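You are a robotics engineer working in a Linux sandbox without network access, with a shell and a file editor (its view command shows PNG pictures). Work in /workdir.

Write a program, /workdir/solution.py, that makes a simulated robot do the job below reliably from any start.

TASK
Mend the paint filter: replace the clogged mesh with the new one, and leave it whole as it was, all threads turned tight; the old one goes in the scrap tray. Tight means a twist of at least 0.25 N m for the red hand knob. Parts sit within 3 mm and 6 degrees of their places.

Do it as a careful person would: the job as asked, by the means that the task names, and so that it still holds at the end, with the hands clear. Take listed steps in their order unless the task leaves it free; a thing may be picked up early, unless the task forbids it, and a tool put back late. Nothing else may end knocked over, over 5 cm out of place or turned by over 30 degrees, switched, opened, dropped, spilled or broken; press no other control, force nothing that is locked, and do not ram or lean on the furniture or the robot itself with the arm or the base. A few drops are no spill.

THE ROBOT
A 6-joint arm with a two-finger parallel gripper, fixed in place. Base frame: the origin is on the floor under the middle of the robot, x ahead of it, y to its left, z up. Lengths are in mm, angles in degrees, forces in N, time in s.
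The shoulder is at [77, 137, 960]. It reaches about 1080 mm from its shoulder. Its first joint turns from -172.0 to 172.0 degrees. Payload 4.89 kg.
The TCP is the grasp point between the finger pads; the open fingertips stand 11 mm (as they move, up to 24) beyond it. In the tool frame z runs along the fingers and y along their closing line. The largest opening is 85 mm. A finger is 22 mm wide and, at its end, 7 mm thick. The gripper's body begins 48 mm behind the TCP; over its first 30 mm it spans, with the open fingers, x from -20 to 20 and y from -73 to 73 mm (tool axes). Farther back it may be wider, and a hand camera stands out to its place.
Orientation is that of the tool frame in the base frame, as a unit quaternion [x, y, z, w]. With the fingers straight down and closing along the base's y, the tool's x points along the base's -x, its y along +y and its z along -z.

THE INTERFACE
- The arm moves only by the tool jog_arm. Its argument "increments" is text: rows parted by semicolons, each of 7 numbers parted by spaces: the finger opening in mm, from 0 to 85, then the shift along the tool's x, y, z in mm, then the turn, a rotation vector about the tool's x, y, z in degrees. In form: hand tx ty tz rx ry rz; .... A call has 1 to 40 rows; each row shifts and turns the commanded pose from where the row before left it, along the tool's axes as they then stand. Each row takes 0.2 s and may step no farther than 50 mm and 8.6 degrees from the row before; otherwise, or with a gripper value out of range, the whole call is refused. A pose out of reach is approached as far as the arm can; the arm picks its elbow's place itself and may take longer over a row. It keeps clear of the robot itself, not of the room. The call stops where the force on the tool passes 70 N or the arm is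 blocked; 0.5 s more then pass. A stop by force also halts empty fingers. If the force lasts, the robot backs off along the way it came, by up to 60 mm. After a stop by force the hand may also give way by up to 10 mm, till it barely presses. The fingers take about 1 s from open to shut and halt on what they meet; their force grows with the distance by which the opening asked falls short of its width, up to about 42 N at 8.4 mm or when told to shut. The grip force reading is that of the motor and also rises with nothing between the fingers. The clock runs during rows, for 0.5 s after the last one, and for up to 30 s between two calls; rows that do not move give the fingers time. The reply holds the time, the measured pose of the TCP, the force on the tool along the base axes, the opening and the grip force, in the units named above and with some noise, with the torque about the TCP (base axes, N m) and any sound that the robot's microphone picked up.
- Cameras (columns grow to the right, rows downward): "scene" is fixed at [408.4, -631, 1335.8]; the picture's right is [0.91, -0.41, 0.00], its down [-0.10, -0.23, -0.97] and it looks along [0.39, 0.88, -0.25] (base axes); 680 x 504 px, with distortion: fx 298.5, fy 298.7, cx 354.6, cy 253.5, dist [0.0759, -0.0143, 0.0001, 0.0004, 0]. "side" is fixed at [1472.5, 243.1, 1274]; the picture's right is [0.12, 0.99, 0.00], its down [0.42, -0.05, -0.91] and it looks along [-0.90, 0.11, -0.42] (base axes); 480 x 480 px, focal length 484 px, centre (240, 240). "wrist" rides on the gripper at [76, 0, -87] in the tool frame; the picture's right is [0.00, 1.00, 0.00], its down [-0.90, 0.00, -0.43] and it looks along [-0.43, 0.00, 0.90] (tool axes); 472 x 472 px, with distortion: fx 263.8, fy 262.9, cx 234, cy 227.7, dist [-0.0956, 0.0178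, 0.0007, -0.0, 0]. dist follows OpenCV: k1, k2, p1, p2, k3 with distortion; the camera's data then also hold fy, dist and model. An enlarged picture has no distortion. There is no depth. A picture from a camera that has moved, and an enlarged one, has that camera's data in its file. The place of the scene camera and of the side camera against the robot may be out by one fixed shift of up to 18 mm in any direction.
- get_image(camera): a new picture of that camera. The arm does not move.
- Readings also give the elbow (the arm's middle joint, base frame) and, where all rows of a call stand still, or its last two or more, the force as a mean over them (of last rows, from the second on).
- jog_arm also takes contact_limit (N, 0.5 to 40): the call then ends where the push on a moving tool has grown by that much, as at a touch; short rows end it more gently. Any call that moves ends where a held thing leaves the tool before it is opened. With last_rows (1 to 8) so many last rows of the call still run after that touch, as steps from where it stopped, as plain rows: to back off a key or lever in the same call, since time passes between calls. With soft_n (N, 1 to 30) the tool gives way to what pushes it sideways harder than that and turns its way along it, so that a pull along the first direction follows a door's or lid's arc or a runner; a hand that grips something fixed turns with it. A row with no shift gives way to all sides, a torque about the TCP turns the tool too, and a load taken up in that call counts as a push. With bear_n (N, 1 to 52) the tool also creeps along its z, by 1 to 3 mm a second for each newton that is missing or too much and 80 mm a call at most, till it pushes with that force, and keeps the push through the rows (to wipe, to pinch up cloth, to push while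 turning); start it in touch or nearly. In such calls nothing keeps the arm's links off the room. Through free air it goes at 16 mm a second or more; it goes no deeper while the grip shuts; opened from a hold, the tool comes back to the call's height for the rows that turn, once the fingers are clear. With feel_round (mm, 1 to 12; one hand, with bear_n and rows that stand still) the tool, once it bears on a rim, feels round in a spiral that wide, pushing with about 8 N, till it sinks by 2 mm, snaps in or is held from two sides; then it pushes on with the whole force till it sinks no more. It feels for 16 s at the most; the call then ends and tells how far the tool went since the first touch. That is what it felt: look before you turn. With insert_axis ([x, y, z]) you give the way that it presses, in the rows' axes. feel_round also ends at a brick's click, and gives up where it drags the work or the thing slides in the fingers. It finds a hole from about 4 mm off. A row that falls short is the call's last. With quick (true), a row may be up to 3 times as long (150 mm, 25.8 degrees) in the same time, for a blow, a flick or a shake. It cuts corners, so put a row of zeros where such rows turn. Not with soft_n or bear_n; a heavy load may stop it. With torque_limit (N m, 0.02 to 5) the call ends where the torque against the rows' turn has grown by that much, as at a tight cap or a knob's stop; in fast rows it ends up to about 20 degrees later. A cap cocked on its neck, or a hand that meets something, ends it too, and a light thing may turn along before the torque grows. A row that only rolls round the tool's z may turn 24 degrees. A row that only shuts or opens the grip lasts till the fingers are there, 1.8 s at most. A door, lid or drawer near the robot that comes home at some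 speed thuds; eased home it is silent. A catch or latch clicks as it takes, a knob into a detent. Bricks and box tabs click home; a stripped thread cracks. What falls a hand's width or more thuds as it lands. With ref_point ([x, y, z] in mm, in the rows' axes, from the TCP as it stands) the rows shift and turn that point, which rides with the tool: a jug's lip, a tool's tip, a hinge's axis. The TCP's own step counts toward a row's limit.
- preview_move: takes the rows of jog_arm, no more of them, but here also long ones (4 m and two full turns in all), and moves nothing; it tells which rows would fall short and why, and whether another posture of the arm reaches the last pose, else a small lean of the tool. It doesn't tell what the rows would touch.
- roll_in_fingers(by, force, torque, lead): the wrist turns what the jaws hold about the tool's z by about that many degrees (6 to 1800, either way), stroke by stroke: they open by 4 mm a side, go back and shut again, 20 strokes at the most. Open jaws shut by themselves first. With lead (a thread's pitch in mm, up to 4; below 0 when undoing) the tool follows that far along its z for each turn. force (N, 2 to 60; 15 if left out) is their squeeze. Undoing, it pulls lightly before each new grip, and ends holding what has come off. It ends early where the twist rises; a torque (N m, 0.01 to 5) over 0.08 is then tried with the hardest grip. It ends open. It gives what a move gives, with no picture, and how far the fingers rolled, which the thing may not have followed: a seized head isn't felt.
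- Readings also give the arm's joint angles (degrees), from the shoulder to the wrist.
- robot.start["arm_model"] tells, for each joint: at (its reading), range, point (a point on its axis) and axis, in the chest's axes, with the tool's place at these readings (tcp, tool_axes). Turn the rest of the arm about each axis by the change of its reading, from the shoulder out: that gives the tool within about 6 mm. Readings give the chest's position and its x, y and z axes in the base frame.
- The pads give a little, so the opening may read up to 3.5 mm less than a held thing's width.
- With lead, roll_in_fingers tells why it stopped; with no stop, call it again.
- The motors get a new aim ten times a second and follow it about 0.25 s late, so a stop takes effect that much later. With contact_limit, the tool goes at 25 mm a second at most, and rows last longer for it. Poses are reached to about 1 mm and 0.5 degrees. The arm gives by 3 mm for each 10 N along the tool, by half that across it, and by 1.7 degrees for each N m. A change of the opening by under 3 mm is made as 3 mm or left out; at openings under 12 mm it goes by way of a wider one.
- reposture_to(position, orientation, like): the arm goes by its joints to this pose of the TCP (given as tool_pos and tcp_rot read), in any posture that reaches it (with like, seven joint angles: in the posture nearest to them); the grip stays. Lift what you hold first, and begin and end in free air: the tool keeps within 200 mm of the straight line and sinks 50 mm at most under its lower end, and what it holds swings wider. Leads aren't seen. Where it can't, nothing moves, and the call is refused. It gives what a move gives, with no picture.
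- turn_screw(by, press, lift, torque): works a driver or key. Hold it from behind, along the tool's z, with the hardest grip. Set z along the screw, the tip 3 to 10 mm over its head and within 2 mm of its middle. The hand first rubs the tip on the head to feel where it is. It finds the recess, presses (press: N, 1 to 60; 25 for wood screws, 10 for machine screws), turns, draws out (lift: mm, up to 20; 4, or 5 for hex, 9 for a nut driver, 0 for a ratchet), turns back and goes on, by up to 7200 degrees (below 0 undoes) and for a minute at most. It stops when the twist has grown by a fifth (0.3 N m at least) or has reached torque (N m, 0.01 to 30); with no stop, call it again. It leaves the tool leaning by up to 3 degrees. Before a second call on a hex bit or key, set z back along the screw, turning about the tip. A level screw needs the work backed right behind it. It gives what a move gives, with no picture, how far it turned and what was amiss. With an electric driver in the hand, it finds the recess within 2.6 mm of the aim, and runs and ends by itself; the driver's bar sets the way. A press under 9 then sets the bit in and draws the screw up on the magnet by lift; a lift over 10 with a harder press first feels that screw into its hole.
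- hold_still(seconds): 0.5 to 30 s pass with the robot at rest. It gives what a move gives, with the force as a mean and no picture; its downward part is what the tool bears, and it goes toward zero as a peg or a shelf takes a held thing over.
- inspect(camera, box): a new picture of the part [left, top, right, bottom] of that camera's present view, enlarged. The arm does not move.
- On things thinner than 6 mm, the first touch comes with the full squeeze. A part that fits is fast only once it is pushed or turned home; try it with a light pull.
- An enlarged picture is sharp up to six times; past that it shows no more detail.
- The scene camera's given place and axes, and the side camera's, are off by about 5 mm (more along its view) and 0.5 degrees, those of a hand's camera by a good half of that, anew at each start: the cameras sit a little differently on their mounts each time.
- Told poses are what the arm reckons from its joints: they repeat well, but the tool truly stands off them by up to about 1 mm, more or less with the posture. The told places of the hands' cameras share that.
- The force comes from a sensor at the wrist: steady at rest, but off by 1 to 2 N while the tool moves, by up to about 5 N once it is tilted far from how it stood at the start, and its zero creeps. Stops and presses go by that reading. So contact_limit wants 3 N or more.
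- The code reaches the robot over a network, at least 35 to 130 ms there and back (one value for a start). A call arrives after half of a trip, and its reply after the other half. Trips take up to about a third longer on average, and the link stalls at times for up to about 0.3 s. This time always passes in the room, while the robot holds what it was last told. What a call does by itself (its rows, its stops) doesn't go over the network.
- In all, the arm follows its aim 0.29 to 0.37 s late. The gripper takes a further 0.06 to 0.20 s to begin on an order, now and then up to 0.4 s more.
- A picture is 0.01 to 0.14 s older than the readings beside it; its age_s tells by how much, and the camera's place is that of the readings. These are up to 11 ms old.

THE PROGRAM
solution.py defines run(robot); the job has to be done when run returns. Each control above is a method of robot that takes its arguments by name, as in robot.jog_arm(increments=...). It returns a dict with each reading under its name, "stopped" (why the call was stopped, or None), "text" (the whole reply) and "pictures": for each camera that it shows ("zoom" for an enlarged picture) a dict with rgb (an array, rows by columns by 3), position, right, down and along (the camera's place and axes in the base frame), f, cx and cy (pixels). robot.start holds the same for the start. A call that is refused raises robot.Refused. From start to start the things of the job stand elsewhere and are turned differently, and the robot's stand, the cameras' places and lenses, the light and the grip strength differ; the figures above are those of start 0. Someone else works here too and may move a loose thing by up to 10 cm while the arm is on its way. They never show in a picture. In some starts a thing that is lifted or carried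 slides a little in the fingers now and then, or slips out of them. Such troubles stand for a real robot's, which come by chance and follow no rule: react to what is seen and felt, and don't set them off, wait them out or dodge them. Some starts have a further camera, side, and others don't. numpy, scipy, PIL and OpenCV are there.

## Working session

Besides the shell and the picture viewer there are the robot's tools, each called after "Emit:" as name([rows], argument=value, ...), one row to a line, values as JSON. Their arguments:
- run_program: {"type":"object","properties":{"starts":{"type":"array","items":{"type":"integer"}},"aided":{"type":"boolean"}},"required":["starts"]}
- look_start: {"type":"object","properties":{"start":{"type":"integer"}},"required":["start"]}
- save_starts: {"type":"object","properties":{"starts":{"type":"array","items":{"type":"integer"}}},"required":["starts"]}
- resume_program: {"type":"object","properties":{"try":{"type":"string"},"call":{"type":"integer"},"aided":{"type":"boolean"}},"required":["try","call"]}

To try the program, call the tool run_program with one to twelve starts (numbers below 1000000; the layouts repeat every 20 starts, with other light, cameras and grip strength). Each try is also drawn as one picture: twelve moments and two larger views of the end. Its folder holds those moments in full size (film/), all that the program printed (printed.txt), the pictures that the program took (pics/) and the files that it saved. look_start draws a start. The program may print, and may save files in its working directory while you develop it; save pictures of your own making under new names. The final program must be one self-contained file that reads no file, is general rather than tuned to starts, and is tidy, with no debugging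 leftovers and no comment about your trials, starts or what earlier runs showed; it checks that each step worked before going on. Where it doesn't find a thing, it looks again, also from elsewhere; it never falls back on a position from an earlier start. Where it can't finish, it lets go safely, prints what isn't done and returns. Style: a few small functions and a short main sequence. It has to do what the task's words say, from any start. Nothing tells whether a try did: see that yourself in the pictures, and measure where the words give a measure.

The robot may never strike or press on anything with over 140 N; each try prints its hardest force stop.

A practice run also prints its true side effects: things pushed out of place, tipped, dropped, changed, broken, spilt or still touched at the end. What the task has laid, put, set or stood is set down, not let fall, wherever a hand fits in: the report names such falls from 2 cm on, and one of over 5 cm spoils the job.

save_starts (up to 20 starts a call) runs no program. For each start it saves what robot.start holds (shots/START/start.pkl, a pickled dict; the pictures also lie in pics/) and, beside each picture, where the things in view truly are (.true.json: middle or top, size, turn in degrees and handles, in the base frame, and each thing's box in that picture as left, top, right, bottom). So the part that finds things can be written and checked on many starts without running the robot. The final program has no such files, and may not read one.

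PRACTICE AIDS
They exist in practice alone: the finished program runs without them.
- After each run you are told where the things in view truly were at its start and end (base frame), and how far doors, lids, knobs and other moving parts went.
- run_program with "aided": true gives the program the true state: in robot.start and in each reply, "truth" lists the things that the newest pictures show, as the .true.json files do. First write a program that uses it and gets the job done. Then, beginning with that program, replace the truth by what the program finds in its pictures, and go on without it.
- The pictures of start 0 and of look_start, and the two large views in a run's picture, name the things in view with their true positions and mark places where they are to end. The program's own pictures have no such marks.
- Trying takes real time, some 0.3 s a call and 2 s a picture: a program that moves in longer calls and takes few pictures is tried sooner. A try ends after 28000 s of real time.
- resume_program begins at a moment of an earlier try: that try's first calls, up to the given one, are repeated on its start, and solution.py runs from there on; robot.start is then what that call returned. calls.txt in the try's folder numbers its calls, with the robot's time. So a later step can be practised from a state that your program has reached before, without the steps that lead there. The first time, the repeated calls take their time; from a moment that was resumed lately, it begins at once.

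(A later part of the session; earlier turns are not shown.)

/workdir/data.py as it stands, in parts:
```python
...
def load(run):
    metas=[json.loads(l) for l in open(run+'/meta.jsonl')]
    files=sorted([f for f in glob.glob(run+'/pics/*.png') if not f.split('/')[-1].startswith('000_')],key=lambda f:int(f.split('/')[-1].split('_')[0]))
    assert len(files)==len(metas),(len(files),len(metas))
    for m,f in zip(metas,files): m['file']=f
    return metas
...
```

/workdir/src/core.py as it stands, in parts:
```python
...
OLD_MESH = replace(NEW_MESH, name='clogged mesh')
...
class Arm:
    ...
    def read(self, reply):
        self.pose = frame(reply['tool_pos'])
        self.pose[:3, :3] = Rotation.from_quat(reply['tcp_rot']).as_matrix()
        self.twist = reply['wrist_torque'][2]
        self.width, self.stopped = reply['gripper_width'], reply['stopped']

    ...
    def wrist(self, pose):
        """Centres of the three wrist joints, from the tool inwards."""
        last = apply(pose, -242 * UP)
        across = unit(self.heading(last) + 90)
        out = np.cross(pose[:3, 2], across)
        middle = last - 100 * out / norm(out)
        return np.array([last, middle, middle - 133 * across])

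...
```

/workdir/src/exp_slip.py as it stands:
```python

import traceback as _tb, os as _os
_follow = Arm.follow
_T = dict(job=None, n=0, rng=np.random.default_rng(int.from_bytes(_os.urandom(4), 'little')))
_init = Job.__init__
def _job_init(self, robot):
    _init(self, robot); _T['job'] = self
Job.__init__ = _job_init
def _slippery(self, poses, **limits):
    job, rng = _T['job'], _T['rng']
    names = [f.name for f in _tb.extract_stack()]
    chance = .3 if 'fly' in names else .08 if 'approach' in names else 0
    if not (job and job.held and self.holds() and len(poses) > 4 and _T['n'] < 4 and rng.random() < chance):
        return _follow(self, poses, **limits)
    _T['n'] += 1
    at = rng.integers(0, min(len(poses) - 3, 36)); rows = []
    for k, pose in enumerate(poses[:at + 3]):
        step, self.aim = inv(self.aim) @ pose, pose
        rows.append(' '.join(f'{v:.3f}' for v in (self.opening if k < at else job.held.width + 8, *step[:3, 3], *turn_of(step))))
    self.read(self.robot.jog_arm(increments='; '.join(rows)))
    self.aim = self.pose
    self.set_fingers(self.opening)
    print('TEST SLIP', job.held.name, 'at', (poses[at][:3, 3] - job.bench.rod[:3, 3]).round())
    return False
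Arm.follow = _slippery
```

View /workdir/runs/023_start64/film.png

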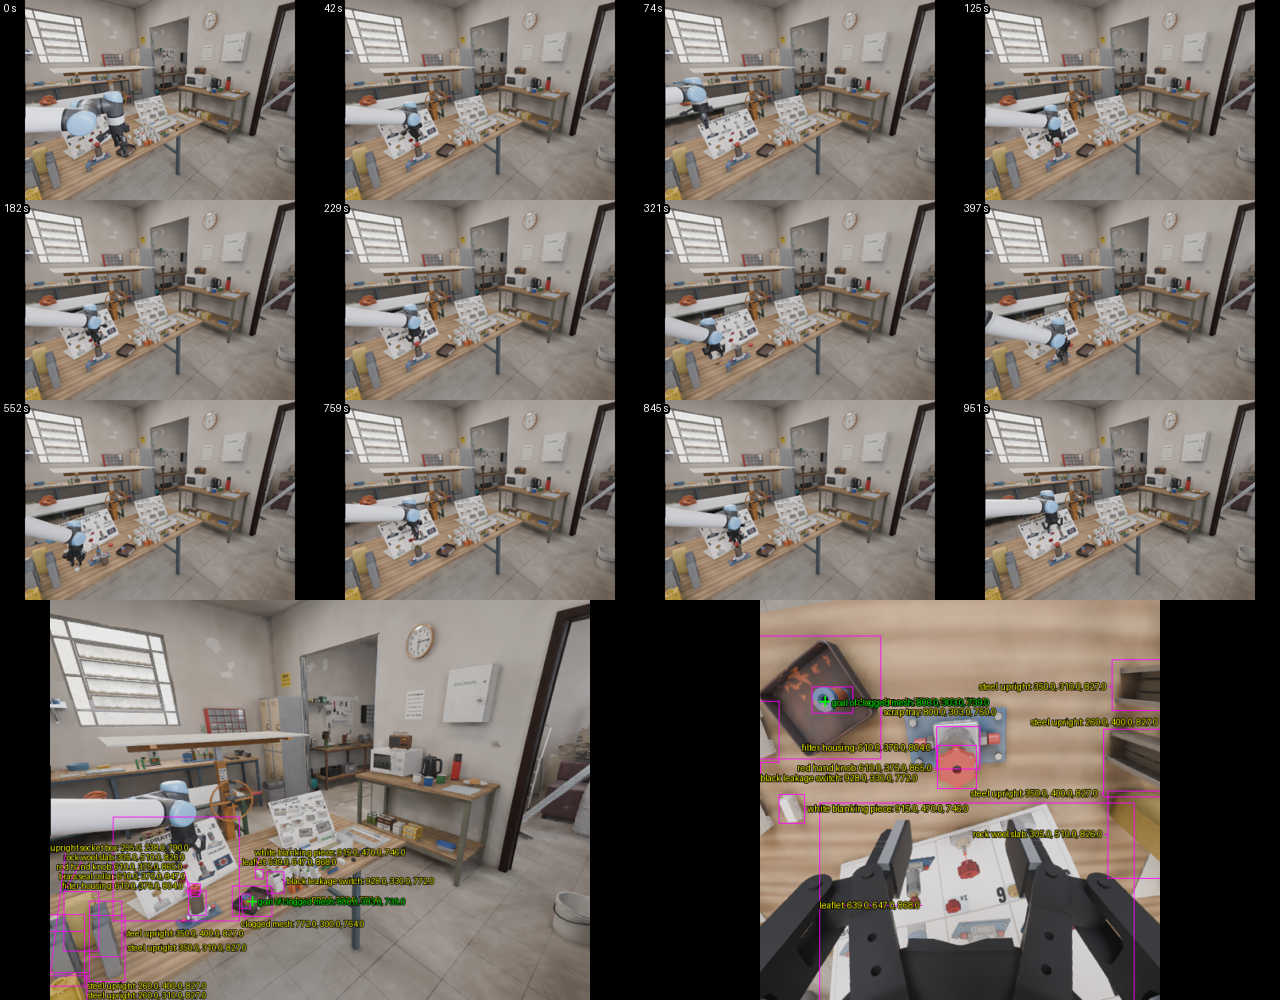

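```bash
cd /workdir && grep -n -E "fit/|SEE|HOLD|PLAN|##|FOUND|CAL" runs/023_start61/log.txt | awk -F: '$1>0' | grep -v -E "unscrew|tighten" | sed -n '/Done: scrap/,$p' | cut -c1-200 | head -260
```

```text
228:## Done: scrap the clogged mesh
229:   PLAN new mesh [585.3 515.  793.8] roll -12 tilt 12 gap 37 inside 0
230:210 447s fit/pick/reach_for/set_fingers [869.7 388.3 968.1] tilt 9.2 j6 -28.2 F [ 0.  -0.2 -0.4] T 0.01 w 41.9  
231:211 450s fit/pick/reach_for/travel/approach/fly [584.9 514.7 967.8] tilt 11.9 j6 -11.5 F [ 0.1 -0.2  0. ] T 0.02 w 41.9  
232:212 453s fit/pick/reach_for/travel/approach [584.7 514.8 826.4] tilt 11.9 j6 -11.5 F [-0.4  0.1  0.1] T 0.02 w 41.9  
233:213 454s fit/pick/reach_for/travel [584.7 514.7 826.3] tilt 11.7 j6 -11.5 F [-0.5  0.1  0.1] T 0.01 w 41.9  
234:214    SEE new mesh NONE [595.9 519.5 783.8] off [ 8.1  2.  -0.9] tilt 14/None az 110 yaw 1 sc 0.01 q 0.05 
235:## Looking again: the new mesh is not where it was.
238:217    SEE new mesh NONE [583.8 512.3 776.1] off [-4.  -5.2 -8.6] tilt 0/None az 19 yaw -0 sc 0.06 q 0.00 
240:219    SEE new mesh NONE [652.3 366.7 805.5] off [ -7.2  -6.9 -11.5] tilt 4/None az 23 yaw -0 sc 0.24 q 0.32 
251:237    SEE new mesh ok [617.4 453.9 785.3] off [-0.2  0.3  0.3] tilt 0/None az 73 yaw -0 sc 0.56 q 0.87 
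252:   FOUND new mesh [-42.2  80.3  50.3] tilt 0 {}
254:239    SEE red knob ok [526.8 448.4 759.2] off [-0.3 -0.4  0.3] tilt 1/None az -121 yaw -120 sc 0.64 q 0.92 
256:241    SEE brass collar ok [719.1 478.6 747.1] off [-0.4 -0.3 -0.2] tilt 0/None az -76 yaw 90 sc 0.59 q 0.92 
258:243    SEE housing ok [524.3 356.9 808.8] off [-0.1 -0.4 -0.2] tilt 0/None az 1 yaw 150 sc 0.71 q 0.91 
260:245    SEE pressure ring ok [659.  284.2 752.2] off [-0.1 -0.3  1. ] tilt 0/None az 38 yaw 60 sc 0.55 q 0.90 
261:   PLAN new mesh [617.4 453.9 794.8] roll -46 tilt 0 gap 36 inside 0
262:246 519s fit/pick/reach_for/set_fingers [ 659.3  284.3 1094.8] tilt 0.1 j6 136.5 F [-0.6 -0.3 -0.5] T 0.01 w 41.9  
263:247 527s fit/pick/reach_for/travel/approach/fly [ 617.1  454.  1094.7] tilt 0.3 j6 -46.4 F [-0.3 -0.6 -0.4] T 0.01 w 41.9  
264:248 530s fit/pick/reach_for/travel/approach [616.8 454.1 827.6] tilt 0.3 j6 -46.3 F [-0.1 -0.2 -0.2] T 0.02 w 41.9  
265:249 532s fit/pick/reach_for/travel [616.8 454.1 827.6] tilt 0.3 j6 -46.3 F [ 0.  -0.2 -0.4] T 0.02 w 41.9  
266:250    SEE new mesh ok [617.8 454.  785.2] off [ 0.4  0.1 -0. ] tilt 0/None az -67 yaw -0 sc 0.51 q 0.86 
267:251 534s fit/pick/reach_for [616.8 454.  817. ] tilt 0.2 j6 -46.5 F [-0.2 -0.1 -0.2] T 0.02 w 41.9  
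268:252 536s fit/pick/reach_for [617.2 454.1 794.4] tilt 0.2 j6 -46.5 F [ 0.  -0.4 -0.4] T 0.03 w 41.9  
269:253    SEE new mesh ok [617.7 454.1 785.1] off [-0.   0.1 -0.2] tilt 0/None az -140 yaw -0 sc 0.49 q 0.91 
270:254 537s fit/pick/close_on/set_fingers [617.2 454.  794.4] tilt 0.2 j6 -46.5 F [ 0.2 -0.4 -0.3] T 0.02 w 28.7  
271:255 540s fit/pick/rise [617.1 454.  819.3] tilt 0.2 j6 -46.5 F [-0.1  0.  -0.9] T 0.0 w 28.7  
272:256    SEE new mesh ok [617.  454.1 809.8] off [-0.7  0.1 -0.2] tilt 0/None az -6 yaw -0 sc 0.44 q 0.91 
273:   HOLD [-0.1  0.1  9.5] axis [-0.2 -0. ]
274:   PLAN new mesh [659.6 373.4 826.5] roll -54 tilt 0 gap 40 inside 0
275:257 544s fit/carry_to/travel/approach/skim [660.  373.7 964.6] tilt 0.2 j6 -53.9 F [-0.7 -0.1 -0.4] T 0.0 w 28.7  
276:258 546s fit/carry_to/travel [659.9 373.7 944.7] tilt 0.2 j6 -53.9 F [-0.2 -0.1 -0.6] T 0.02 w 28.7  
277:259    SEE new mesh ok [659.7 373.9 935.4] off [-0.1  0.1  0.2] tilt 0/None az -13 yaw -0 sc 0.43 q 0.90 
278:   HOLD [-0.2  0.3  9.3] axis [-0.2 -0. ]
281:262 558s fit/slide_down/rise [659.6 373.3 826.4] tilt 0.2 j6 -53.9 F [-1.3 -0.6  2.7] T 0.03 w 28.7  
282:263 559s fit/release/set_fingers [659.4 373.3 824.3] tilt 0.2 j6 -53.9 F [-0.5 -0.2 -0.4] T 0.04 w 41.9  
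285:266    SEE new mesh ok [659.3 373.8 817.4] off [-0.1  0.2  0.3] tilt 1/None az 56 yaw -0 sc 0.42 q 0.73 
286:## Done: fit the new mesh
287:   PLAN pressure ring [659.  284.2 762.7] roll -61 tilt 0 gap 30 inside 0
288:267 565s fit/pick/reach_for/set_fingers [659.7 375.3 918.7] tilt 0.2 j6 -53.8 F [-0.1 -0.3 -0.5] T 0.0 w 41.9  
289:268 568s fit/pick/reach_for/travel/approach/fly [658.8 284.5 918.9] tilt 0.4 j6 -61.0 F [-0.5  0.2 -0.5] T 0.01 w 41.9  
290:269 570s fit/pick/reach_for/travel/approach [659.  284.5 795.8] tilt 0.4 j6 -61.0 F [-0.1  0.3 -0.4] T 0.02 w 38.9  
291:270 572s fit/pick/reach_for/travel [659.  284.5 795.9] tilt 0.3 j6 -61.0 F [-0.3  0.1 -0.2] T 0.02 w 38.9  
292:271    SEE pressure ring ok [659.  284.4 751.4] off [-0.   0.2 -0.8] tilt 0/None az -74 yaw 60 sc 0.46 q 0.84 
293:272 574s fit/pick/reach_for [658.9 284.7 784.8] tilt 0.1 j6 -61.2 F [-0.6 -0.1 -0.3] T 0.03 w 38.9  
294:273 576s fit/pick/reach_for [659.2 284.7 762.3] tilt 0.1 j6 -61.2 F [-0.4 -0.2 -0.2] T 0.03 w 38.9  
295:274    SEE pressure ring ok [659.1 284.4 751.3] off [ 0.1  0.  -0.1] tilt 0/None az -66 yaw 60 sc 0.50 q 0.87 
296:275 577s fit/pick/close_on/set_fingers [659.2 284.7 762.3] tilt 0.5 j6 -61.3 F [-0.2  0.  -0.5] T 0.02 w 26.7  
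297:276 580s fit/pick/rise [659.3 284.8 787.8] tilt 0.5 j6 -61.3 F [-0.3  0.1 -1. ] T 0.01 w 26.7  
298:277    SEE pressure ring ok [658.6 284.6 776.8] off [-0.6  0.1  0.1] tilt 0/None az -58 yaw 60 sc 0.46 q 0.88 
299:   HOLD [ 0.4  0.5 11. ] axis [-0.1  0.1]
300:   PLAN pressure ring [660.2 373.8 844. ] roll -54 tilt 0 gap 55 inside 0
301:278 584s fit/carry_to/travel/approach/skim [660.3 373.5 932.8] tilt 0.5 j6 -54.0 F [ 0.  -0.5 -0.4] T 0.01 w 26.7  
302:279 586s fit/carry_to/travel [660.3 373.9 912.3] tilt 0.5 j6 -54.1 F [-0.2 -0.2 -0.2] T 0.02 w 26.7  
303:280    SEE pressure ring ok [660.1 373.6 901.3] off [ 0.5 -0.2 -0. ] tilt 0/None az -50 yaw 60 sc 0.46 q 0.88 
304:   HOLD [ 0.4  0.  11. ] axis [-0.2  0.2]
307:283 594s fit/slide_down/rise [659.9 374.4 844. ] tilt 0.5 j6 -54.0 F [0.2 0.3 0.1] T 0.03 w 26.7 stopped in row 22: the force on the tool changed by as much  
308:284 596s fit/release/set_fingers [659.9 374.3 844. ] tilt 0.5 j6 -54.0 F [-0.1  0.1 -0.4] T 0.03 w 40.3  
311:287    SEE pressure ring ok [659.4 374.3 833.1] off [-0.3  0.2  0.2] tilt 0/None az -75 yaw 60 sc 0.48 q 0.76 
312:## Done: fit the pressure ring
313:   PLAN housing [524.2 356.9 807.3] roll -65 tilt 0 gap 30 inside 0
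314:288 602s fit/pick/reach_for/set_fingers [659.7 374.2 911.1] tilt 0.2 j6 -53.8 F [-0.2  0.2 -0.7] T 0.0 w 60.4  
315:289 605s fit/pick/reach_for/travel/approach/fly [523.6 356.5 911.1] tilt 0.4 j6 -65.5 F [-0.1 -0.2 -0.5] T 0.0 w 60.4  
316:290 607s fit/pick/reach_for/travel/approach [524.4 356.5 851.5] tilt 0.4 j6 -65.5 F [-0.2  0.1 -0.6] T 0.03 w 60.4  
317:291 608s fit/pick/reach_for/travel [524.4 356.4 851.5] tilt 0.4 j6 -65.5 F [-0.2 -0.1 -0.3] T 0.03 w 60.4  
318:292    SEE housing ok [524.5 357.2 809.2] off [0.2 0.3 0.4] tilt 1/None az 22 yaw 150 sc 0.69 q 0.87 
319:293 610s fit/pick/reach_for [524.6 356.5 841.4] tilt 0.4 j6 -65.5 F [-0.2  0.2 -0.5] T 0.03 w 60.4  
320:294 612s fit/pick/reach_for [524.3 356.6 808.4] tilt 0.9 j6 -65.3 F [ 0.  -0.5 -0.2] T 0.02 w 60.4  
321:295    SEE housing ok [524.7 357.2 809.1] off [ 0.3  0.  -0.2] tilt 0/None az -19 yaw 150 sc 0.61 q 0.91 
322:296 614s fit/pick/close_on/set_fingers [524.2 356.6 808.6] tilt 0.9 j6 -65.3 F [-0.5 -0.6  0.1] T 0.02 w 47.5  
323:297 616s fit/pick/rise [524.5 357.5 833.9] tilt 0.9 j6 -65.3 F [-0.1 -0.2 -2.2] T 0.01 w 47.5  
324:298    SEE housing ok [523.6 358.3 834.1] off [-1.4  0.2 -0.2] tilt 0/None az -74 yaw 150 sc 0.61 q 0.97 
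325:   HOLD [-0.8  0.9 -0.2] axis [0.8 0.6]
326:   PLAN housing [660.4 372.8 840.8] roll -69 tilt 1 gap 55 inside 0
327:299 620s fit/carry_to/travel/approach/skim [660.7 372.8 978.6] tilt 0.9 j6 -68.7 F [-0.5 -0.1 -2.1] T 0.01 w 47.5  
328:300 622s fit/carry_to/travel/approach [660.9 372.7 959. ] tilt 0.9 j6 -68.7 F [-0.4 -0.2 -2.1] T 0.02 w 47.5  
329:301 623s fit/carry_to/travel [660.9 372.7 959. ] tilt 0.9 j6 -68.7 F [-0.4 -0.2 -1.9] T 0.02 w 47.5  
330:302    SEE housing ok [660.2 373.8 959.3] off [0.2 0.3 0.1] tilt 0/None az -66 yaw 150 sc 0.56 q 0.94 
331:   HOLD [-1.1  0.7 -0.4] axis [0.8 0.6]
334:305 633s fit/slide_down/rise [659.4 371.8 872.3] tilt 0.9 j6 -68.8 F [ 1.   0.7 -1.7] T 0.0 w 47.5 stopped in row 29: the force on the tool changed by as much  
335:306 634s fit/slide_down/rise [659.8 372.1 871.4] tilt 0.9 j6 -68.8 F [ 2.8  3.3 -2.5] T 0.0 w 47.5 stopped in row 3: the force on the tool changed by as much a 
336:307 636s fit/slide_down/rise [659.8 372.  858.9] tilt 0.7 j6 -68.8 F [ 1.5  2.5 -2.3] T 0.02 w 47.5 stopped in row 8: the force on the tool changed by as much a 
337:308 638s fit/slide_down/rise [659.4 372.4 858.9] tilt 1.1 j6 -68.6 F [ 3.1  3.  -2.1] T 0.02 w 47.5 stopped in row 3: the force on the tool changed by as much a 
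338:309 643s fit/rise [659.9 370.6 958.8] tilt 1.1 j6 -68.8 F [-0.1 -0.3 -1.8] T -0.01 w 47.5  
339:310 644s fit/carry_to/travel/approach/skim [660.9 370.8 958.9] tilt 1.0 j6 -69.3 F [-0.3 -0.3 -1.9] T 0.0 w 47.5  
340:311 646s fit/carry_to/travel/approach [660.9 370.8 958.8] tilt 1.0 j6 -69.3 F [-0.1 -0.1 -2.1] T 0.0 w 47.5  
341:312 647s fit/carry_to/travel [660.9 370.8 958.8] tilt 1.0 j6 -69.3 F [-0.2 -0.4 -2.3] T 0.0 w 47.5  
342:313    SEE housing ok [660.5 371.9 959.1] off [ 0.3 -0.  -0.1] tilt 0/None az -13 yaw 150 sc 0.55 q 0.94 
343:   HOLD [-1.1  0.4 -0.3] axis [0.7 0.5]
346:316 658s fit/slide_down/rise [659.9 372.  858.6] tilt 1.0 j6 -69.2 F [ 1.1  2.6 -3. ] T 0.0 w 47.5 stopped in row 33: the force on the tool changed by as much  
347:317 659s fit/slide_down/rise [659.9 371.9 858.7] tilt 0.6 j6 -69.3 F [ 0.5  2.7 -2.5] T 0.01 w 47.5 stopped in row 3: the force on the tool changed by as much a 
348:318 664s fit/rise [660.9 372.1 959. ] tilt 0.7 j6 -69.3 F [ 0.1 -0.2 -1.9] T 0.01 w 47.5  
349:319 666s fit/carry_to/travel/approach/skim [660.3 373.  959.4] tilt 1.2 j6 -68.5 F [ 0.2  0.  -2.1] T 0.0 w 47.5  
350:320 668s fit/carry_to/travel/approach [660.3 373.  959.4] tilt 1.2 j6 -68.5 F [ 0.1  0.  -1.7] T -0.01 w 47.5  
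351:321 669s fit/carry_to/travel [660.3 373.  959.4] tilt 1.2 j6 -68.5 F [ 0.2 -0.2 -2.1] T 0.0 w 47.2  
352:322    SEE housing ok [659.5 373.8 959.6] off [-0.4 -0.3 -0.1] tilt 1/None az 60 yaw 150 sc 0.55 q 0.96 
353:   HOLD [-0.8  0.8 -0.2] axis [0.5 0.4]
356:325 679s fit/slide_down/rise [661.2 372.3 872.2] tilt 1.2 j6 -68.6 F [ 0.3 -0.1 -2.2] T 0.01 w 47.2 stopped in row 29: the force on the tool changed by as much  
357:326 681s fit/slide_down/rise [660.7 371.9 858.6] tilt 1.2 j6 -68.6 F [-0.1  0.2 -1.9] T 0.02 w 47.2 stopped in row 7: the force on the tool changed by as much a 
358:327 682s fit/slide_down/rise [660.6 371.9 858.5] tilt 1.0 j6 -68.7 F [-0.2  0.2 -1.7] T 0.0 w 47.2 stopped in row 3: the force on the tool changed by as much a 
359:328 687s fit/rise [659.8 370.7 959.2] tilt 1.0 j6 -68.7 F [ 0.  -0.1 -2.1] T -0.01 w 47.2  
360:329 689s fit/carry_to/travel/approach/skim [659.7 370.7 959.2] tilt 0.6 j6 -69.4 F [-0.1  0.  -2. ] T 0.01 w 47.2  
361:330 691s fit/carry_to/travel/approach [659.7 370.7 959.2] tilt 0.6 j6 -69.4 F [-0.1 -0.2 -2. ] T 0.0 w 47.2  
362:331 692s fit/carry_to/travel [659.7 370.7 959.2] tilt 0.6 j6 -69.4 F [-0.1 -0.2 -2. ] T 0.0 w 47.2  
363:332    SEE housing ok [659.  371.8 959.3] off [ 0.1  0.4 -0.2] tilt 0/None az -61 yaw 150 sc 0.55 q 0.94 
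364:   HOLD [-1.2  0.7 -0.1] axis [0.4 0.4]
367:335 702s fit/slide_down/rise [659.5 371.8 872.2] tilt 0.5 j6 -69.3 F [ 0.8  1.  -1.2] T -0.01 w 47.2 stopped in row 29: the force on the tool changed by as much  
368:336 703s fit/slide_down/rise [659.5 371.8 872.3] tilt 0.5 j6 -69.3 F [ 0.9  1.  -1.5] T 0.0 w 47.2 stopped in row 3: the force on the tool changed by as much a 
369:337 707s fit/rise [658.7 371.9 958.2] tilt 0.6 j6 -69.3 F [ 0.  -0.1 -1.9] T 0.0 w 47.2  
370:338 709s fit/carry_to/travel/approach/skim [660.2 372.7 958.3] tilt 0.5 j6 -69.2 F [ 0.1 -0.3 -1.9] T 0.01 w 47.2  
371:339 711s fit/carry_to/travel/approach [660.1 372.7 958.4] tilt 0.6 j6 -69.2 F [ 0.   0.  -2.1] T 0.0 w 47.2  
372:340 712s fit/carry_to/travel [660.1 372.7 958.4] tilt 0.6 j6 -69.2 F [-0.1 -0.2 -1.8] T 0.0 w 47.2  
373:341    SEE housing ok [659.3 373.5 958.7] off [-0.1 -0.4  0.2] tilt 0/None az -42 yaw 150 sc 0.55 q 0.94 
374:   HOLD [-0.8  0.8 -0.3] axis [0.4 0.4]
377:344 724s fit/slide_down/rise [660.1 372.8 840.4] tilt 0.5 j6 -69.2 F [-0.5 -0.6  2.2] T 0.02 w 47.2  
378:345 725s fit/release/set_fingers [660.3 373.1 838.9] tilt 0.8 j6 -68.7 F [-0.1 -0.3 -0.1] T 0.01 w 60.1  
381:348    SEE housing ok [659.4 374.  840.7] off [ 0.1  0.4 -0. ] tilt 0/None az -72 yaw 150 sc 0.49 q 0.86 
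382:## Done: fit the housing
383:   PLAN brass collar [719.1 478.5 761.6] roll 12 tilt 0 gap 35 inside 0
384:349 732s fit/pick/reach_for/set_fingers [658.  383.1 919.3] tilt 0.4 j6 -67.9 F [ 0.1 -0.1 -0.2] T 0.01 w 38.9  
385:350 736s fit/pick/reach_for/travel/approach/fly [718.  477.7 919.8] tilt 0.3 j6 11.8 F [-0.1 -0.3 -0.1] T 0.0 w 38.9  
386:351 739s fit/pick/reach_for/travel/approach [718.1 477.2 790.3] tilt 0.4 j6 11.7 F [-0.1 -0.1 -0.3] T 0.02 w 38.9  
387:352 740s fit/pick/reach_for/travel [718.  477.1 790.4] tilt 0.4 j6 11.7 F [-0.2  0.1 -0.1] T 0.01 w 38.9  
388:353    SEE brass collar ok [719.6 478.8 747. ] off [ 0.5  0.2 -0.1] tilt 0/None az -131 yaw 90 sc 0.67 q 0.94 
389:354 742s fit/pick/reach_for [719.1 477.8 779.8] tilt 0.2 j6 11.9 F [-0.1 -0.1 -0.4] T 0.02 w 38.9  
390:355 744s fit/pick/reach_for [719.2 477.7 762. ] tilt 0.2 j6 11.8 F [ 0.1 -0.1 -0.2] T 0.02 w 38.9  
391:356    SEE brass collar ok [719.4 479.2 747.1] off [-0.1  0.4  0.1] tilt 0/None az -112 yaw 90 sc 0.64 q 0.90 
392:357 746s fit/pick/close_on/set_fingers [719.2 477.8 762.2] tilt 0.2 j6 11.8 F [0.3 0.1 0.2] T 0.01 w 26.1  
393:358 748s fit/pick/rise [719.  478.  787.3] tilt 0.2 j6 11.9 F [ 0.1  0.  -0.4] T 0.0 w 14.9 stopped in row 7: the held thing left the tool; the commande 
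394:## Looking again: the brass collar slipped out of the fingers.
398:362    SEE brass collar ok [719.7 477.4 747.2] off [  0.5  -2.  -25. ] tilt 0/None az 180 yaw 90 sc 0.27 q 0.96 
400:364    SEE red knob ok [527.2 448.6 759. ] off [ 0.5  0.2 -0.2] tilt 0/None az 39 yaw -120 sc 0.62 q 0.89 
401:   PLAN brass collar [719.7 477.4 761.7] roll 12 tilt 0 gap 35 inside 0
402:365 759s fit/pick/reach_for/set_fingers [533.2 449.7 841.6] tilt 0.2 j6 17.1 F [ 0.3 -0.4 -0.3] T 0.01 w 38.9  
403:366 762s fit/pick/reach_for/travel/approach/fly [719.8 477.1 842.6] tilt 0.3 j6 11.8 F [-0.1 -0.4 -0.5] T 0.01 w 38.9  
404:367 764s fit/pick/reach_for/travel/approach [720.1 477.3 789.5] tilt 0.3 j6 11.8 F [ 0.  -0.4 -0.2] T 0.03 w 38.9  
405:368 765s fit/pick/reach_for/travel [720.1 477.3 789.5] tilt 0.3 j6 11.8 F [-0.2 -0.6 -0.3] T 0.02 w 38.9  
406:369    SEE brass collar ok [719.7 477.2 747.2] off [-0.  -0.2 -0.1] tilt 0/None az -129 yaw 90 sc 0.65 q 0.93 
407:370 767s fit/pick/reach_for [719.7 477.3 779.8] tilt 0.3 j6 11.8 F [ 0.  -0.3 -0.4] T 0.03 w 38.9  
408:371 769s fit/pick/reach_for [719.6 477.5 761.6] tilt 0.3 j6 11.7 F [ 0.4 -0.1 -0.4] T 0.03 w 38.9  
409:372    SEE brass collar ok [719.4 477.2 746.8] off [-0.2  0.  -0.4] tilt 0/None az -102 yaw 90 sc 0.63 q 0.90 
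410:373 771s fit/pick/close_on/set_fingers [719.6 477.5 761.7] tilt 0.3 j6 11.7 F [ 0.4 -0.1 -0.4] T 0.02 w 26.1  
411:374 773s fit/pick/rise [719.2 477.4 787.4] tilt 0.3 j6 11.7 F [ 0.   0.  -1.3] T -0.01 w 26.1  
412:375    SEE brass collar ok [719.5 476.3 772.6] off [ 0.5 -0.8  0.1] tilt 0/None az 160 yaw 90 sc 0.56 q 0.92 
413:   HOLD [-0.1 -1.2 14.8] axis [0.1 0.3]
414:   PLAN brass collar [659.2 374.7 867.8] roll 6 tilt 0 gap 80 inside 0
415:376 777s fit/carry_to/travel/approach/skim [658.6 374.4 932.1] tilt 0.4 j6 5.9 F [ 0.3 -0.1 -0.8] T 0.01 w 26.1  
416:377 780s fit/carry_to/travel [658.9 374.4 912.6] tilt 0.4 j6 5.9 F [ 0.3  0.1 -0.7] T 0.02 w 26.1  
417:378    SEE brass collar ok [659.  373.3 897.5] off [-0.2 -0.  -0.4] tilt 0/None az 7 yaw 90 sc 0.57 q 0.91 
418:   HOLD [ 0.1 -1.2 15.1] axis [0.2 0.3]
421:381 786s fit/slide_down/rise [659.1 374.6 871.5] tilt 0.4 j6 5.9 F [0.3 0.3 0.3] T 0.03 w 26.1 stopped in row 12: the force on the tool changed by as much  
422:382 788s fit/slide_down/rise [659.1 374.5 871.5] tilt 0.4 j6 5.9 F [ 0.3  0.5 -0.1] T 0.03 w 26.1 stopped in row 3: the force on the tool changed by as much a 
423:383 790s fit/rise [659.1 374.6 911.6] tilt 0.4 j6 5.9 F [ 0.  0. -1.] T -0.01 w 26.1  
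424:384 792s fit/carry_to/travel/approach/skim [659.3 374.7 921.2] tilt 0.4 j6 5.9 F [ 0.1  0.1 -0.9] T -0.01 w 26.1  
425:385 794s fit/carry_to/travel [659.2 374.5 912. ] tilt 0.4 j6 5.9 F [-0.1  0.3 -0.8] T 0.03 w 26.1  
426:386    SEE brass collar ok [659.5 373.2 893.6] off [ 0.2 -0.2 -3.2] tilt 0/None az -111 yaw 90 sc 0.55 q 0.91 
427:   HOLD [-0.1 -1.4 18.4] axis [0.4 0.2]
430:389 801s fit/slide_down/rise [658.5 374.8 871.4] tilt 0.4 j6 5.9 F [ 0.5 -0.1 -0.1] T 0.02 w 26.1 stopped in row 14: the force on the tool changed by as much  
431:390 802s fit/release/set_fingers [658.5 374.8 871.4] tilt 0.4 j6 5.9 F [ 0.4 -0.3  0. ] T 0.02 w 39.3  
434:393    SEE brass collar ok [659.  373.7 853.3] off [0.2 0.2 0.2] tilt 0/None az -155 yaw 90 sc 0.62 q 0.80 
435:## Done: fit the brass collar
436:   PLAN red knob [527.3 448.6 767.5] roll -28 tilt 0 gap 32 inside 0
437:394 808s fit/pick/reach_for/set_fingers [659.2 373.2 915.9] tilt 0.2 j6 5.9 F [ 0.2 -0.5 -0.6] T 0.0 w 53.1  
438:395 812s fit/pick/reach_for/travel/approach/fly [527.7 448.3 916.2] tilt 0.4 j6 -28.2 F [ 0.5 -0.2 -0.3] T 0.01 w 53.1  
439:396 814s fit/pick/reach_for/travel/approach [527.4 448.5 802. ] tilt 0.4 j6 -28.2 F [ 0.3 -0.1 -0.4] T 0.02 w 53.1  
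440:397 815s fit/pick/reach_for/travel [527.4 448.5 802. ] tilt 0.4 j6 -28.2 F [ 0.3 -0.4 -0.4] T 0.02 w 53.1  
441:398    SEE red knob ok [527.2 448.6 759. ] off [-0.1 -0.  -0. ] tilt 0/None az 49 yaw -120 sc 0.56 q 0.87 
442:399 818s fit/pick/reach_for [527.4 448.4 791.1] tilt 0.3 j6 -28.1 F [ 0.3 -0.1 -0.6] T 0.02 w 53.1  
443:400 820s fit/pick/reach_for [527.3 448.4 767.1] tilt 0.3 j6 -28.1 F [ 0.3  0.3 -0.3] T 0.03 w 53.1  
444:401    SEE red knob ok [527.4 448.7 758.9] off [ 0.2  0.1 -0. ] tilt 0/None az -12 yaw -120 sc 0.52 q 0.90 
445:402 822s fit/pick/close_on/set_fingers [527.3 448.4 767.3] tilt 0.3 j6 -28.1 F [0.4 0.2 0.1] T 0.03 w 36.3  
446:403 824s fit/pick/rise [527.3 448.3 792.3] tilt 0.3 j6 -28.1 F [ 0.1 -0.3 -1. ] T -0.01 w 36.3  
447:404    SEE red knob ok [527.4 448.3 783.9] off [ 0.1 -0.2  0. ] tilt 0/None az 120 yaw -120 sc 0.48 q 0.90 
448:   HOLD [-0.1 -0.1  8.4] axis [0.  0.2]
449:   PLAN red knob [659.4 373.5 892.7] roll -39 tilt 0 gap 105 inside 0
450:405 829s fit/carry_to/travel/approach/skim [659.  372.9 937.3] tilt 0.4 j6 -39.0 F [ 0.1  0.2 -0.8] T 0.01 w 36.3  
451:406 830s fit/carry_to/travel/approach [659.8 373.1 917.9] tilt 0.4 j6 -39.1 F [ 0.2  0.  -0.4] T 0.02 w 36.3  
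452:407 832s fit/carry_to/travel [659.8 373.  917.8] tilt 0.4 j6 -39.1 F [ 0.3  0.1 -0.3] T 0.03 w 36.3  
453:408    SEE red knob ok [660.1 373.1 909.5] off [0.2 0.1 0. ] tilt 0/None az 27 yaw -120 sc 0.47 q 0.90 
454:   HOLD [-0.3 -0.2  8.3] axis [ 0.1 -0.1]
457:411 838s fit/slide_down/rise [659.3 373.5 892.8] tilt 0.4 j6 -39.0 F [-0.3 -0.3 -0.5] T 0.02 w 36.3 stopped in row 7: the force on the tool changed by as much a 
458:412 839s fit/release/set_fingers [659.3 373.6 892.9] tilt 0.4 j6 -39.0 F [-0.1 -0.3 -0.5] T 0.03 w 53.5  
461:415    SEE red knob ok [659.7 373.6 884.6] off [ 0.  -0.1  0.1] tilt 0/None az 51 yaw -120 sc 0.55 q 0.86 
462:## Done: fit the red knob
463:   PLAN red knob [659.7 373.6 893.1] roll 21 tilt 0 gap 105 inside 0
468:420    SEE red knob ok [659.9 373.6 884.2] off [ 0.3  0.  -0.4] tilt 0/None az 131 yaw -120 sc 0.58 q 0.91 
471:423    SEE red knob ok [659.7 373.5 884.2] off [-0.2 -0.1  0.1] tilt 0/None az -168 yaw -120 sc 0.57 q 0.91 
473:425    SEE red knob ok [659.7 373.5 884.3] off [-0.  -0.   0.1] tilt 0/None az -172 yaw -120 sc 0.56 q 0.91 
479:431    SEE red knob ok [659.5 373.5 883.4] off [-1.2 -0.2  0.2] tilt 0/None az -29 yaw -89 sc 0.54 q 0.79 
485:437    SEE red knob ok [659.6 373.7 882.2] off [-1.3 -0.1  0. ] tilt 0/None az -35 yaw -29 sc 0.53 q 0.79 
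491:443    SEE red knob ok [659.5 373.5 881.3] off [-1.4 -0.1  0.1] tilt 0/None az -53 yaw 31 sc 0.54 q 0.80 
497:449    SEE red knob ok [659.7 373.4 880.3] off [-1.5 -0.2  0.1] tilt 0/None az -22 yaw 91 sc 0.54 q 0.80 
503:455    SEE red knob ok [659.7 373.4 879.3] off [-1.4 -0.4  0. ] tilt 0/None az -33 yaw 152 sc 0.53 q 0.79 
509:461    SEE red knob ok [659.6 373.6 878. ] off [-1.7 -0.2 -0.2] tilt 0/None az -62 yaw -149 sc 0.54 q 0.81 
515:467    SEE red knob ok [659.5 373.6 877.3] off [-1.8  0.1  0.2] tilt 0/None az -40 yaw -88 sc 0.54 q 0.82 
544:496    SEE red knob ok [659.5 373.6 876.9] off [ 0.8 -1.4  0.1] tilt 0/None az 48 yaw -154 sc 0.49 q 0.88 
```

```bash
cd /workdir && ls runs/023_start61/pics | head -100 | tr '\n' ' '; grep -n "SEE housing" runs/023_start61/log.txt | head; cat montage.py
```

```text
000_scene.json 000_scene.png 000_side.json 000_side.png 000_wrist.json 000_wrist.png 001_wrist.json 001_wrist.png 005_wrist.json 005_wrist.png 006_zoom.json 006_zoom.png 008_zoom.json 008_zoom.png 011_zoom.json 011_zoom.png 013_zoom.json 013_zoom.png 016_zoom.json 016_zoom.png 018_zoom.json 018_zoom.png 021_zoom.json 021_zoom.png 024_zoom.json 024_zoom.png 033_wrist.json 033_wrist.png 035_wrist.json 035_wrist.png 038_wrist.json 038_wrist.png 040_wrist.json 040_wrist.png 043_wrist.json 043_wrist.png 045_wrist.json 045_wrist.png 048_wrist.json 048_wrist.png 050_wrist.json 050_wrist.png 053_zoom.json 053_zoom.png 056_zoom.json 056_zoom.png 062_zoom.json 062_zoom.png 066_zoom.json 066_zoom.png 068_zoom.json 068_zoom.png 077_zoom.json 077_zoom.png 086_zoom.json 086_zoom.png 094_zoom.json 094_zoom.png 103_zoom.json 103_zoom.png 111_zoom.json 111_zoom.png 122_zoom.json 122_zoom.png 132_zoom.json 132_zoom.png 142_zoom.json 142_zoom.png 147_zoom.json 147_zoom.png 153_zoom.json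 153_zoom.png 158_zoom.json 158_zoom.png 161_zoom.json 161_zoom.png 165_zoom.json 165_zoom.png 169_zoom.json 169_zoom.png 176_zoom.json 176_zoom.png 180_zoom.json 180_zoom.png 184_zoom.json 184_zoom.png 187_zoom.json 187_zoom.png 192_zoom.json 192_zoom.png 198_zoom.json 198_zoom.png 203_zoom.json 203_zoom.png 206_zoom.json 206_zoom.png 209_zoom.json 209_zoom.png 214_zoom.json 214_zoom.png 155:150    SEE housing ok [659.7 373.6 840.9] off [ 0.1 -0.  -0.1] tilt 0/None az -155 yaw -0 sc 0.56 q 0.83 
158:153    SEE housing ok [659.9 373.3 840.8] off [ 0.2 -0.3 -0.1] tilt 0/None az -156 yaw -0 sc 0.43 q 0.83 
161:156    SEE housing ok [660.3 371.7 955.6] off [-0.4 -0.4  0.3] tilt 0/None az 158 yaw -0 sc 0.63 q 0.97 
167:160    SEE housing ok [522.2 355.1 833.6] off [-2.  -2.2 -0.1] tilt 0/None az 119 yaw 150 sc 0.62 q 0.97 
174:166    SEE housing ok [524.3 357.3 808.9] off [ 0.2 -0.3  0. ] tilt 0/None az -10 yaw 150 sc 0.72 q 0.92 
258:243    SEE housing ok [524.3 356.9 808.8] off [-0.1 -0.4 -0.2] tilt 0/None az 1 yaw 150 sc 0.71 q 0.91 
318:292    SEE housing ok [524.5 357.2 809.2] off [0.2 0.3 0.4] tilt 1/None az 22 yaw 150 sc 0.69 q 0.87 
321:295    SEE housing ok [524.7 357.2 809.1] off [ 0.3  0.  -0.2] tilt 0/None az -19 yaw 150 sc 0.61 q 0.91 
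324:298    SEE housing ok [523.6 358.3 834.1] off [-1.4  0.2 -0.2] tilt 0/None az -74 yaw 150 sc 0.61 q 0.97 
330:302    SEE housing ok [660.2 373.8 959.3] off [0.2 0.3 0.1] tilt 0/None az -66 yaw 150 sc 0.56 q 0.94 
import sys, cv2, numpy as np
def montage(files, out, cols=4, size=None, labels=None):
    ims=[cv2.imread(f) if isinstance(f,str) else f for f in files]
    if size: ims=[cv2.resize(i,(size,int(i.shape[0]*size/i.shape[1])),interpolation=cv2.INTER_AREA if size<i.shape[1] else cv2.INTER_CUBIC) for i in ims]
    h=max(i.shape[0] for i in ims); w=max(i.shape[1] for i in ims)
    rows=(len(ims)+cols-1)//cols
    M=np.zeros((rows*h,cols*w,3),np.uint8)
    for k,i in enumerate(ims):
        i=i.copy()
        lab=labels[k] if labels else (files[k][-28:] if isinstance(files[k],str) else str(k))
        cv2.putText(i,lab,(3,14),0,0.45,(0,0,0),3); cv2.putText(i,lab,(3,14),0,0.45,(0,255,255),1)
        M[(k//cols)*h:(k//cols)*h+i.shape[0],(k%cols)*w:(k%cols)*w+i.shape[1]]=i
    cv2.imwrite(out,M)
if __name__=='__main__':
    montage(sys.argv[4:],sys.argv[1],int(sys.argv[2]),int(sys.argv[3]) or None)
```

```bash
cd /workdir && P=runs/023_start61/pics; python3 montage.py tmp/m.png 4 360 $P/033_wrist.png $P/153_zoom.png $P/161_zoom.png $P/165_zoom.png $P/169_zoom.png $P/038_wrist.png $P/043_wrist.png $P/048_wrist.png; ls $P | tail -30 | tr '\n' ' '
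```

```text
448_zoom.json 448_zoom.png 452_zoom.json 452_zoom.png 456_zoom.json 456_zoom.png 463_zoom.json 463_zoom.png 468_zoom.json 468_zoom.png 471_zoom.json 471_zoom.png 473_zoom.json 473_zoom.png 480_zoom.json 480_zoom.png 486_zoom.json 486_zoom.png 492_zoom.json 492_zoom.png 498_zoom.json 498_zoom.png 505_zoom.json 505_zoom.png 511_zoom.json 511_zoom.png 517_zoom.json 517_zoom.png 547_zoom.json 547_zoom.png 
```

View /workdir/tmp/m.png

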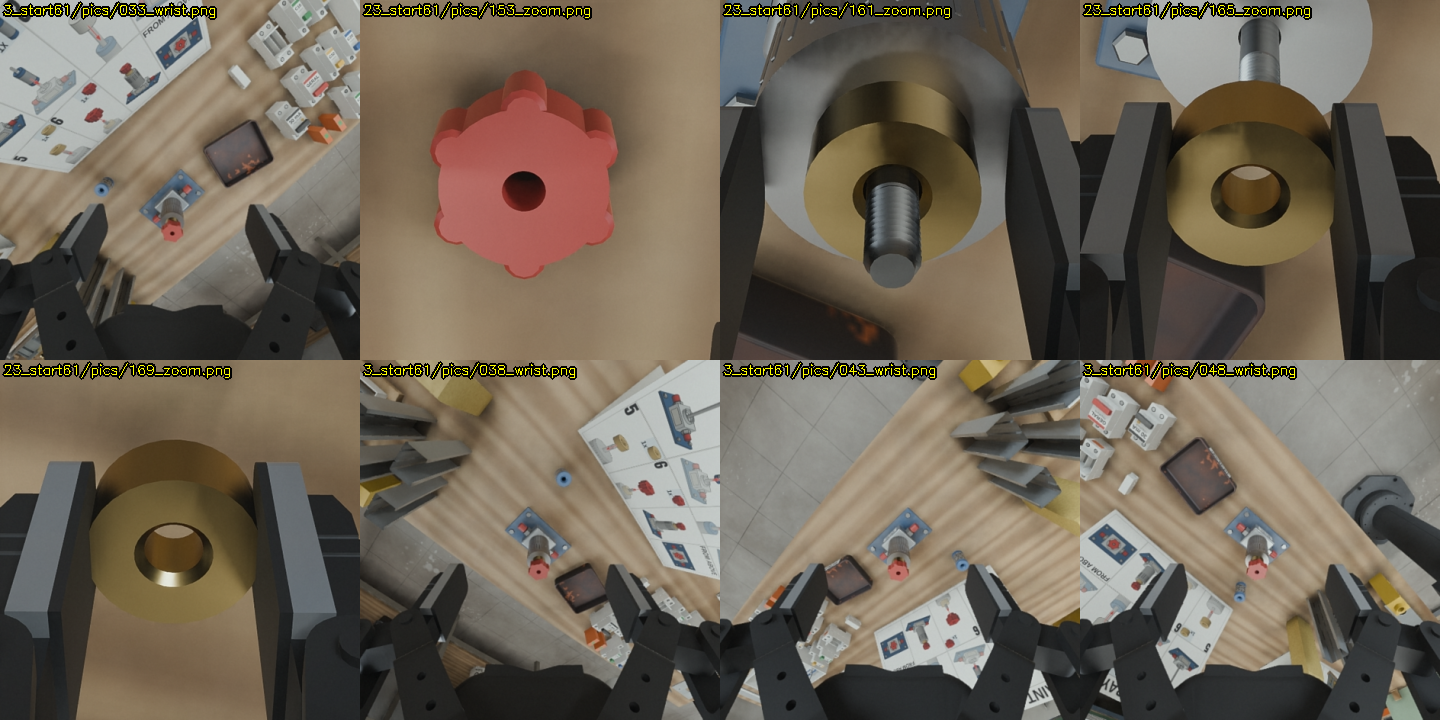

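```bash
cd /workdir && P=runs/023_start61/pics; python3 montage.py tmp/m.png 4 360 $P/176_zoom.png $P/180_zoom.png $P/184_zoom.png $P/187_zoom.png $P/192_zoom.png $P/198_zoom.png $P/011_zoom.png $P/016_zoom.png; python3 - <<'E'
import json,glob
f=sorted(glob.glob('/workdir/shots/*/pics/*wrist.true.json'))[:1] or sorted(glob.glob('/workdir/shots/*/*wrist.true.json'))[:1]
print(f)
for t in json.load(open(f[0])) if isinstance(json.load(open(f[0])),list) else json.load(open(f[0])).get('things',[]):
    if any(w in t.get('name','') for w in ('housing','collar','knob','mesh')): print(t)
E
```

```text
['/workdir/shots/0/pics/000_wrist.true.json']
{'name': 'new mesh', 'centre': [758.0, 515.0, 760.0], 'size': [30.0, 30.0, 50.0], 'yaw': -160.0, 'tilt': 0, 'foot_top_z': [735.0, 785.0], 'box': [454, 266, 479, 285]}
{'name': 'filter housing', 'centre': [660.0, 375.0, 804.0], 'size': [48.0, 48.0, 74.0], 'yaw': 0.0, 'tilt': 0, 'foot_top_z': [767.0, 841.0], 'box': [399, 214, 458, 263]}
{'name': 'brass seal collar', 'centre': [660.0, 375.0, 847.0], 'size': [27.0, 27.0, 12.0], 'yaw': 0.0, 'tilt': 0, 'foot_top_z': [841.0, 853.0], 'box': [433, 240, 454, 259]}
{'name': 'red hand knob', 'centre': [660.0, 375.0, 865.0], 'size': [41.0, 36.0, 24.0], 'yaw': 0.0, 'tilt': 0, 'foot_top_z': [853.0, 877.0], 'box': [439, 243, 474, 274]}
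```

View /workdir/tmp/m.png

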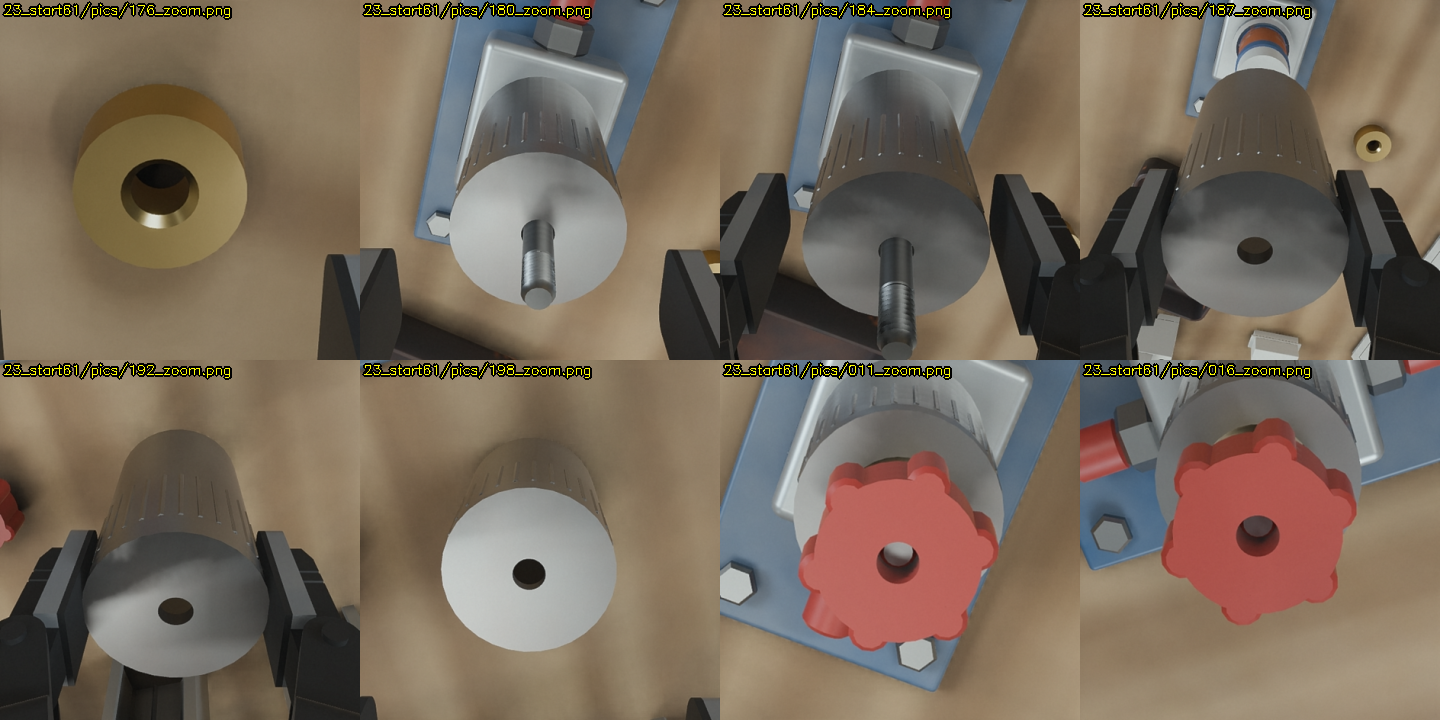

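```bash
cd /workdir && for d in runs/0{20,21,23}_start*; do grep -H "held thing left" $d/log.txt | sed -e 's/runs.//' -e 's/.log.txt//' | cut -c1-150; done; echo; cat runs/0{20,21,23}_start*/printed.txt | grep -v Done | sort | uniq -c | sort -rn
```

```text
020_start34:137 284s take_off/park/set_down/carry_to/travel/approach/fly [604.6 550.1 918.6] tilt 1.5 j6 5.5 F [ 0.1 -0.2  0.1] T 0.01 w 14.5 stopped 
020_start36:138 300s take_off/park/set_down/carry_to/travel/approach/fly [633.8 578.2 917.5] tilt 0.5 j6 36.1 F [ 0.7 -0.2 -0.1] T 0.02 w 15.5 stopped
020_start37:119 264s take_off/park/set_down/carry_to/travel/approach [579.3 322.1 793.1] tilt 0.5 j6 79.6 F [0.1 0.3 0.4] T 0.0 w 23.6 stopped in row 
020_start39:138 291s take_off/park/set_down/carry_to/travel/approach [757.9 268.  784.6] tilt 0.6 j6 116.1 F [-0.3  0.6  1.1] T 0.0 w 14.3 stopped in 
021_start44:156 328s take_off/pick/rise [610.8 375.6 876.6] tilt 0.1 j6 -7.3 F [ 1.1 -0.3 -0.5] T -0.01 w 35.5 stopped in row 8: the held thing left t
023_start54:303 624s fit/carry_to/travel/approach/skim [620.4 569.7 858.3] tilt 0.7 j6 20.6 F [ 0.  -0.5  1.3] T -0.01 w 15.2 stopped in row 6: the he
023_start57:362 773s fit/pick/rise [761.2 395.2 785.9] tilt 0.2 j6 -40.1 F [-0.6 -0.8  0.1] T 0.0 w 14.9 stopped in row 6: the held thing left the too
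023_start61:358 748s fit/pick/rise [719.  478.  787.3] tilt 0.2 j6 11.9 F [ 0.1  0.  -0.4] T 0.0 w 14.9 stopped in row 7: the held thing left the tool
023_start65:157 339s take_off/park/set_down/carry_to/travel/approach/skim [760.5 494.3 831.8] tilt 0.2 j6 -3.7 F [-0.3 -1.2  0.3] T 0.02 w 35.7 stoppe

      6 Looking again: the brass collar slipped out of the fingers.
      5 Looking again: the new mesh is not where it was.
      2 Looking again: the pressure ring is not where it was.
      2 Looking again: the housing slipped out of the fingers.
      2 Looking again: the housing is not where it was.
      2 Looking again: the housing has slid down in the fingers.
      1 Stopped, as the place for the pressure ring is out of reach. Not done: fit the pressure ring; fit the housing; fit the brass collar; fit the red knob; tighten the knob
      1 Stopped, as the brass collar is not to be found on the table. Not done: take off the brass collar; take off the housing; take off the pressure ring; scrap the clogged mesh; fit the new mesh; fit the pressure ring; fit the housing; fit the brass collar; fit the red knob; tighten the knob
      1 Looking again: the red knob slipped out of the fingers.
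      1 Looking again: the brass collar is not where it was.
```

```bash
cd /workdir && cp src/core.py src/core_023.py && python3 - <<'E'
p='src/exp_slip.py'; s=open(p).read()
s=s.replace("chance = .3 if 'fly' in names else .08 if 'approach' in names else 0","chance = .25 if 'skim' in names else .08 if 'approach' in names or 'pick' in names and 'rise' in names and 'unscrew' not in names else 0")
s=s.replace("_T['n'] < 4","_T['n'] < 3")
s=s.replace("if not (job and job.held and","if not (job and job.held and job.held is not OLD_MESH and")
open(p,'w').write(s)
E
cat src/core.py src/exp_slip.py src/debug.py > solution.py && python3 -c "import ast;ast.parse(open('solution.py').read())" && grep -n "chance" solution.py
```

```text
1209:    chance = .25 if 'skim' in names else .08 if 'approach' in names or 'pick' in names and 'rise' in names and 'unscrew' not in names else 0
1210:    if not (job and job.held and job.held is not OLD_MESH and self.holds() and len(poses) > 4 and _T['n'] < 3 and rng.random() < chance):
```

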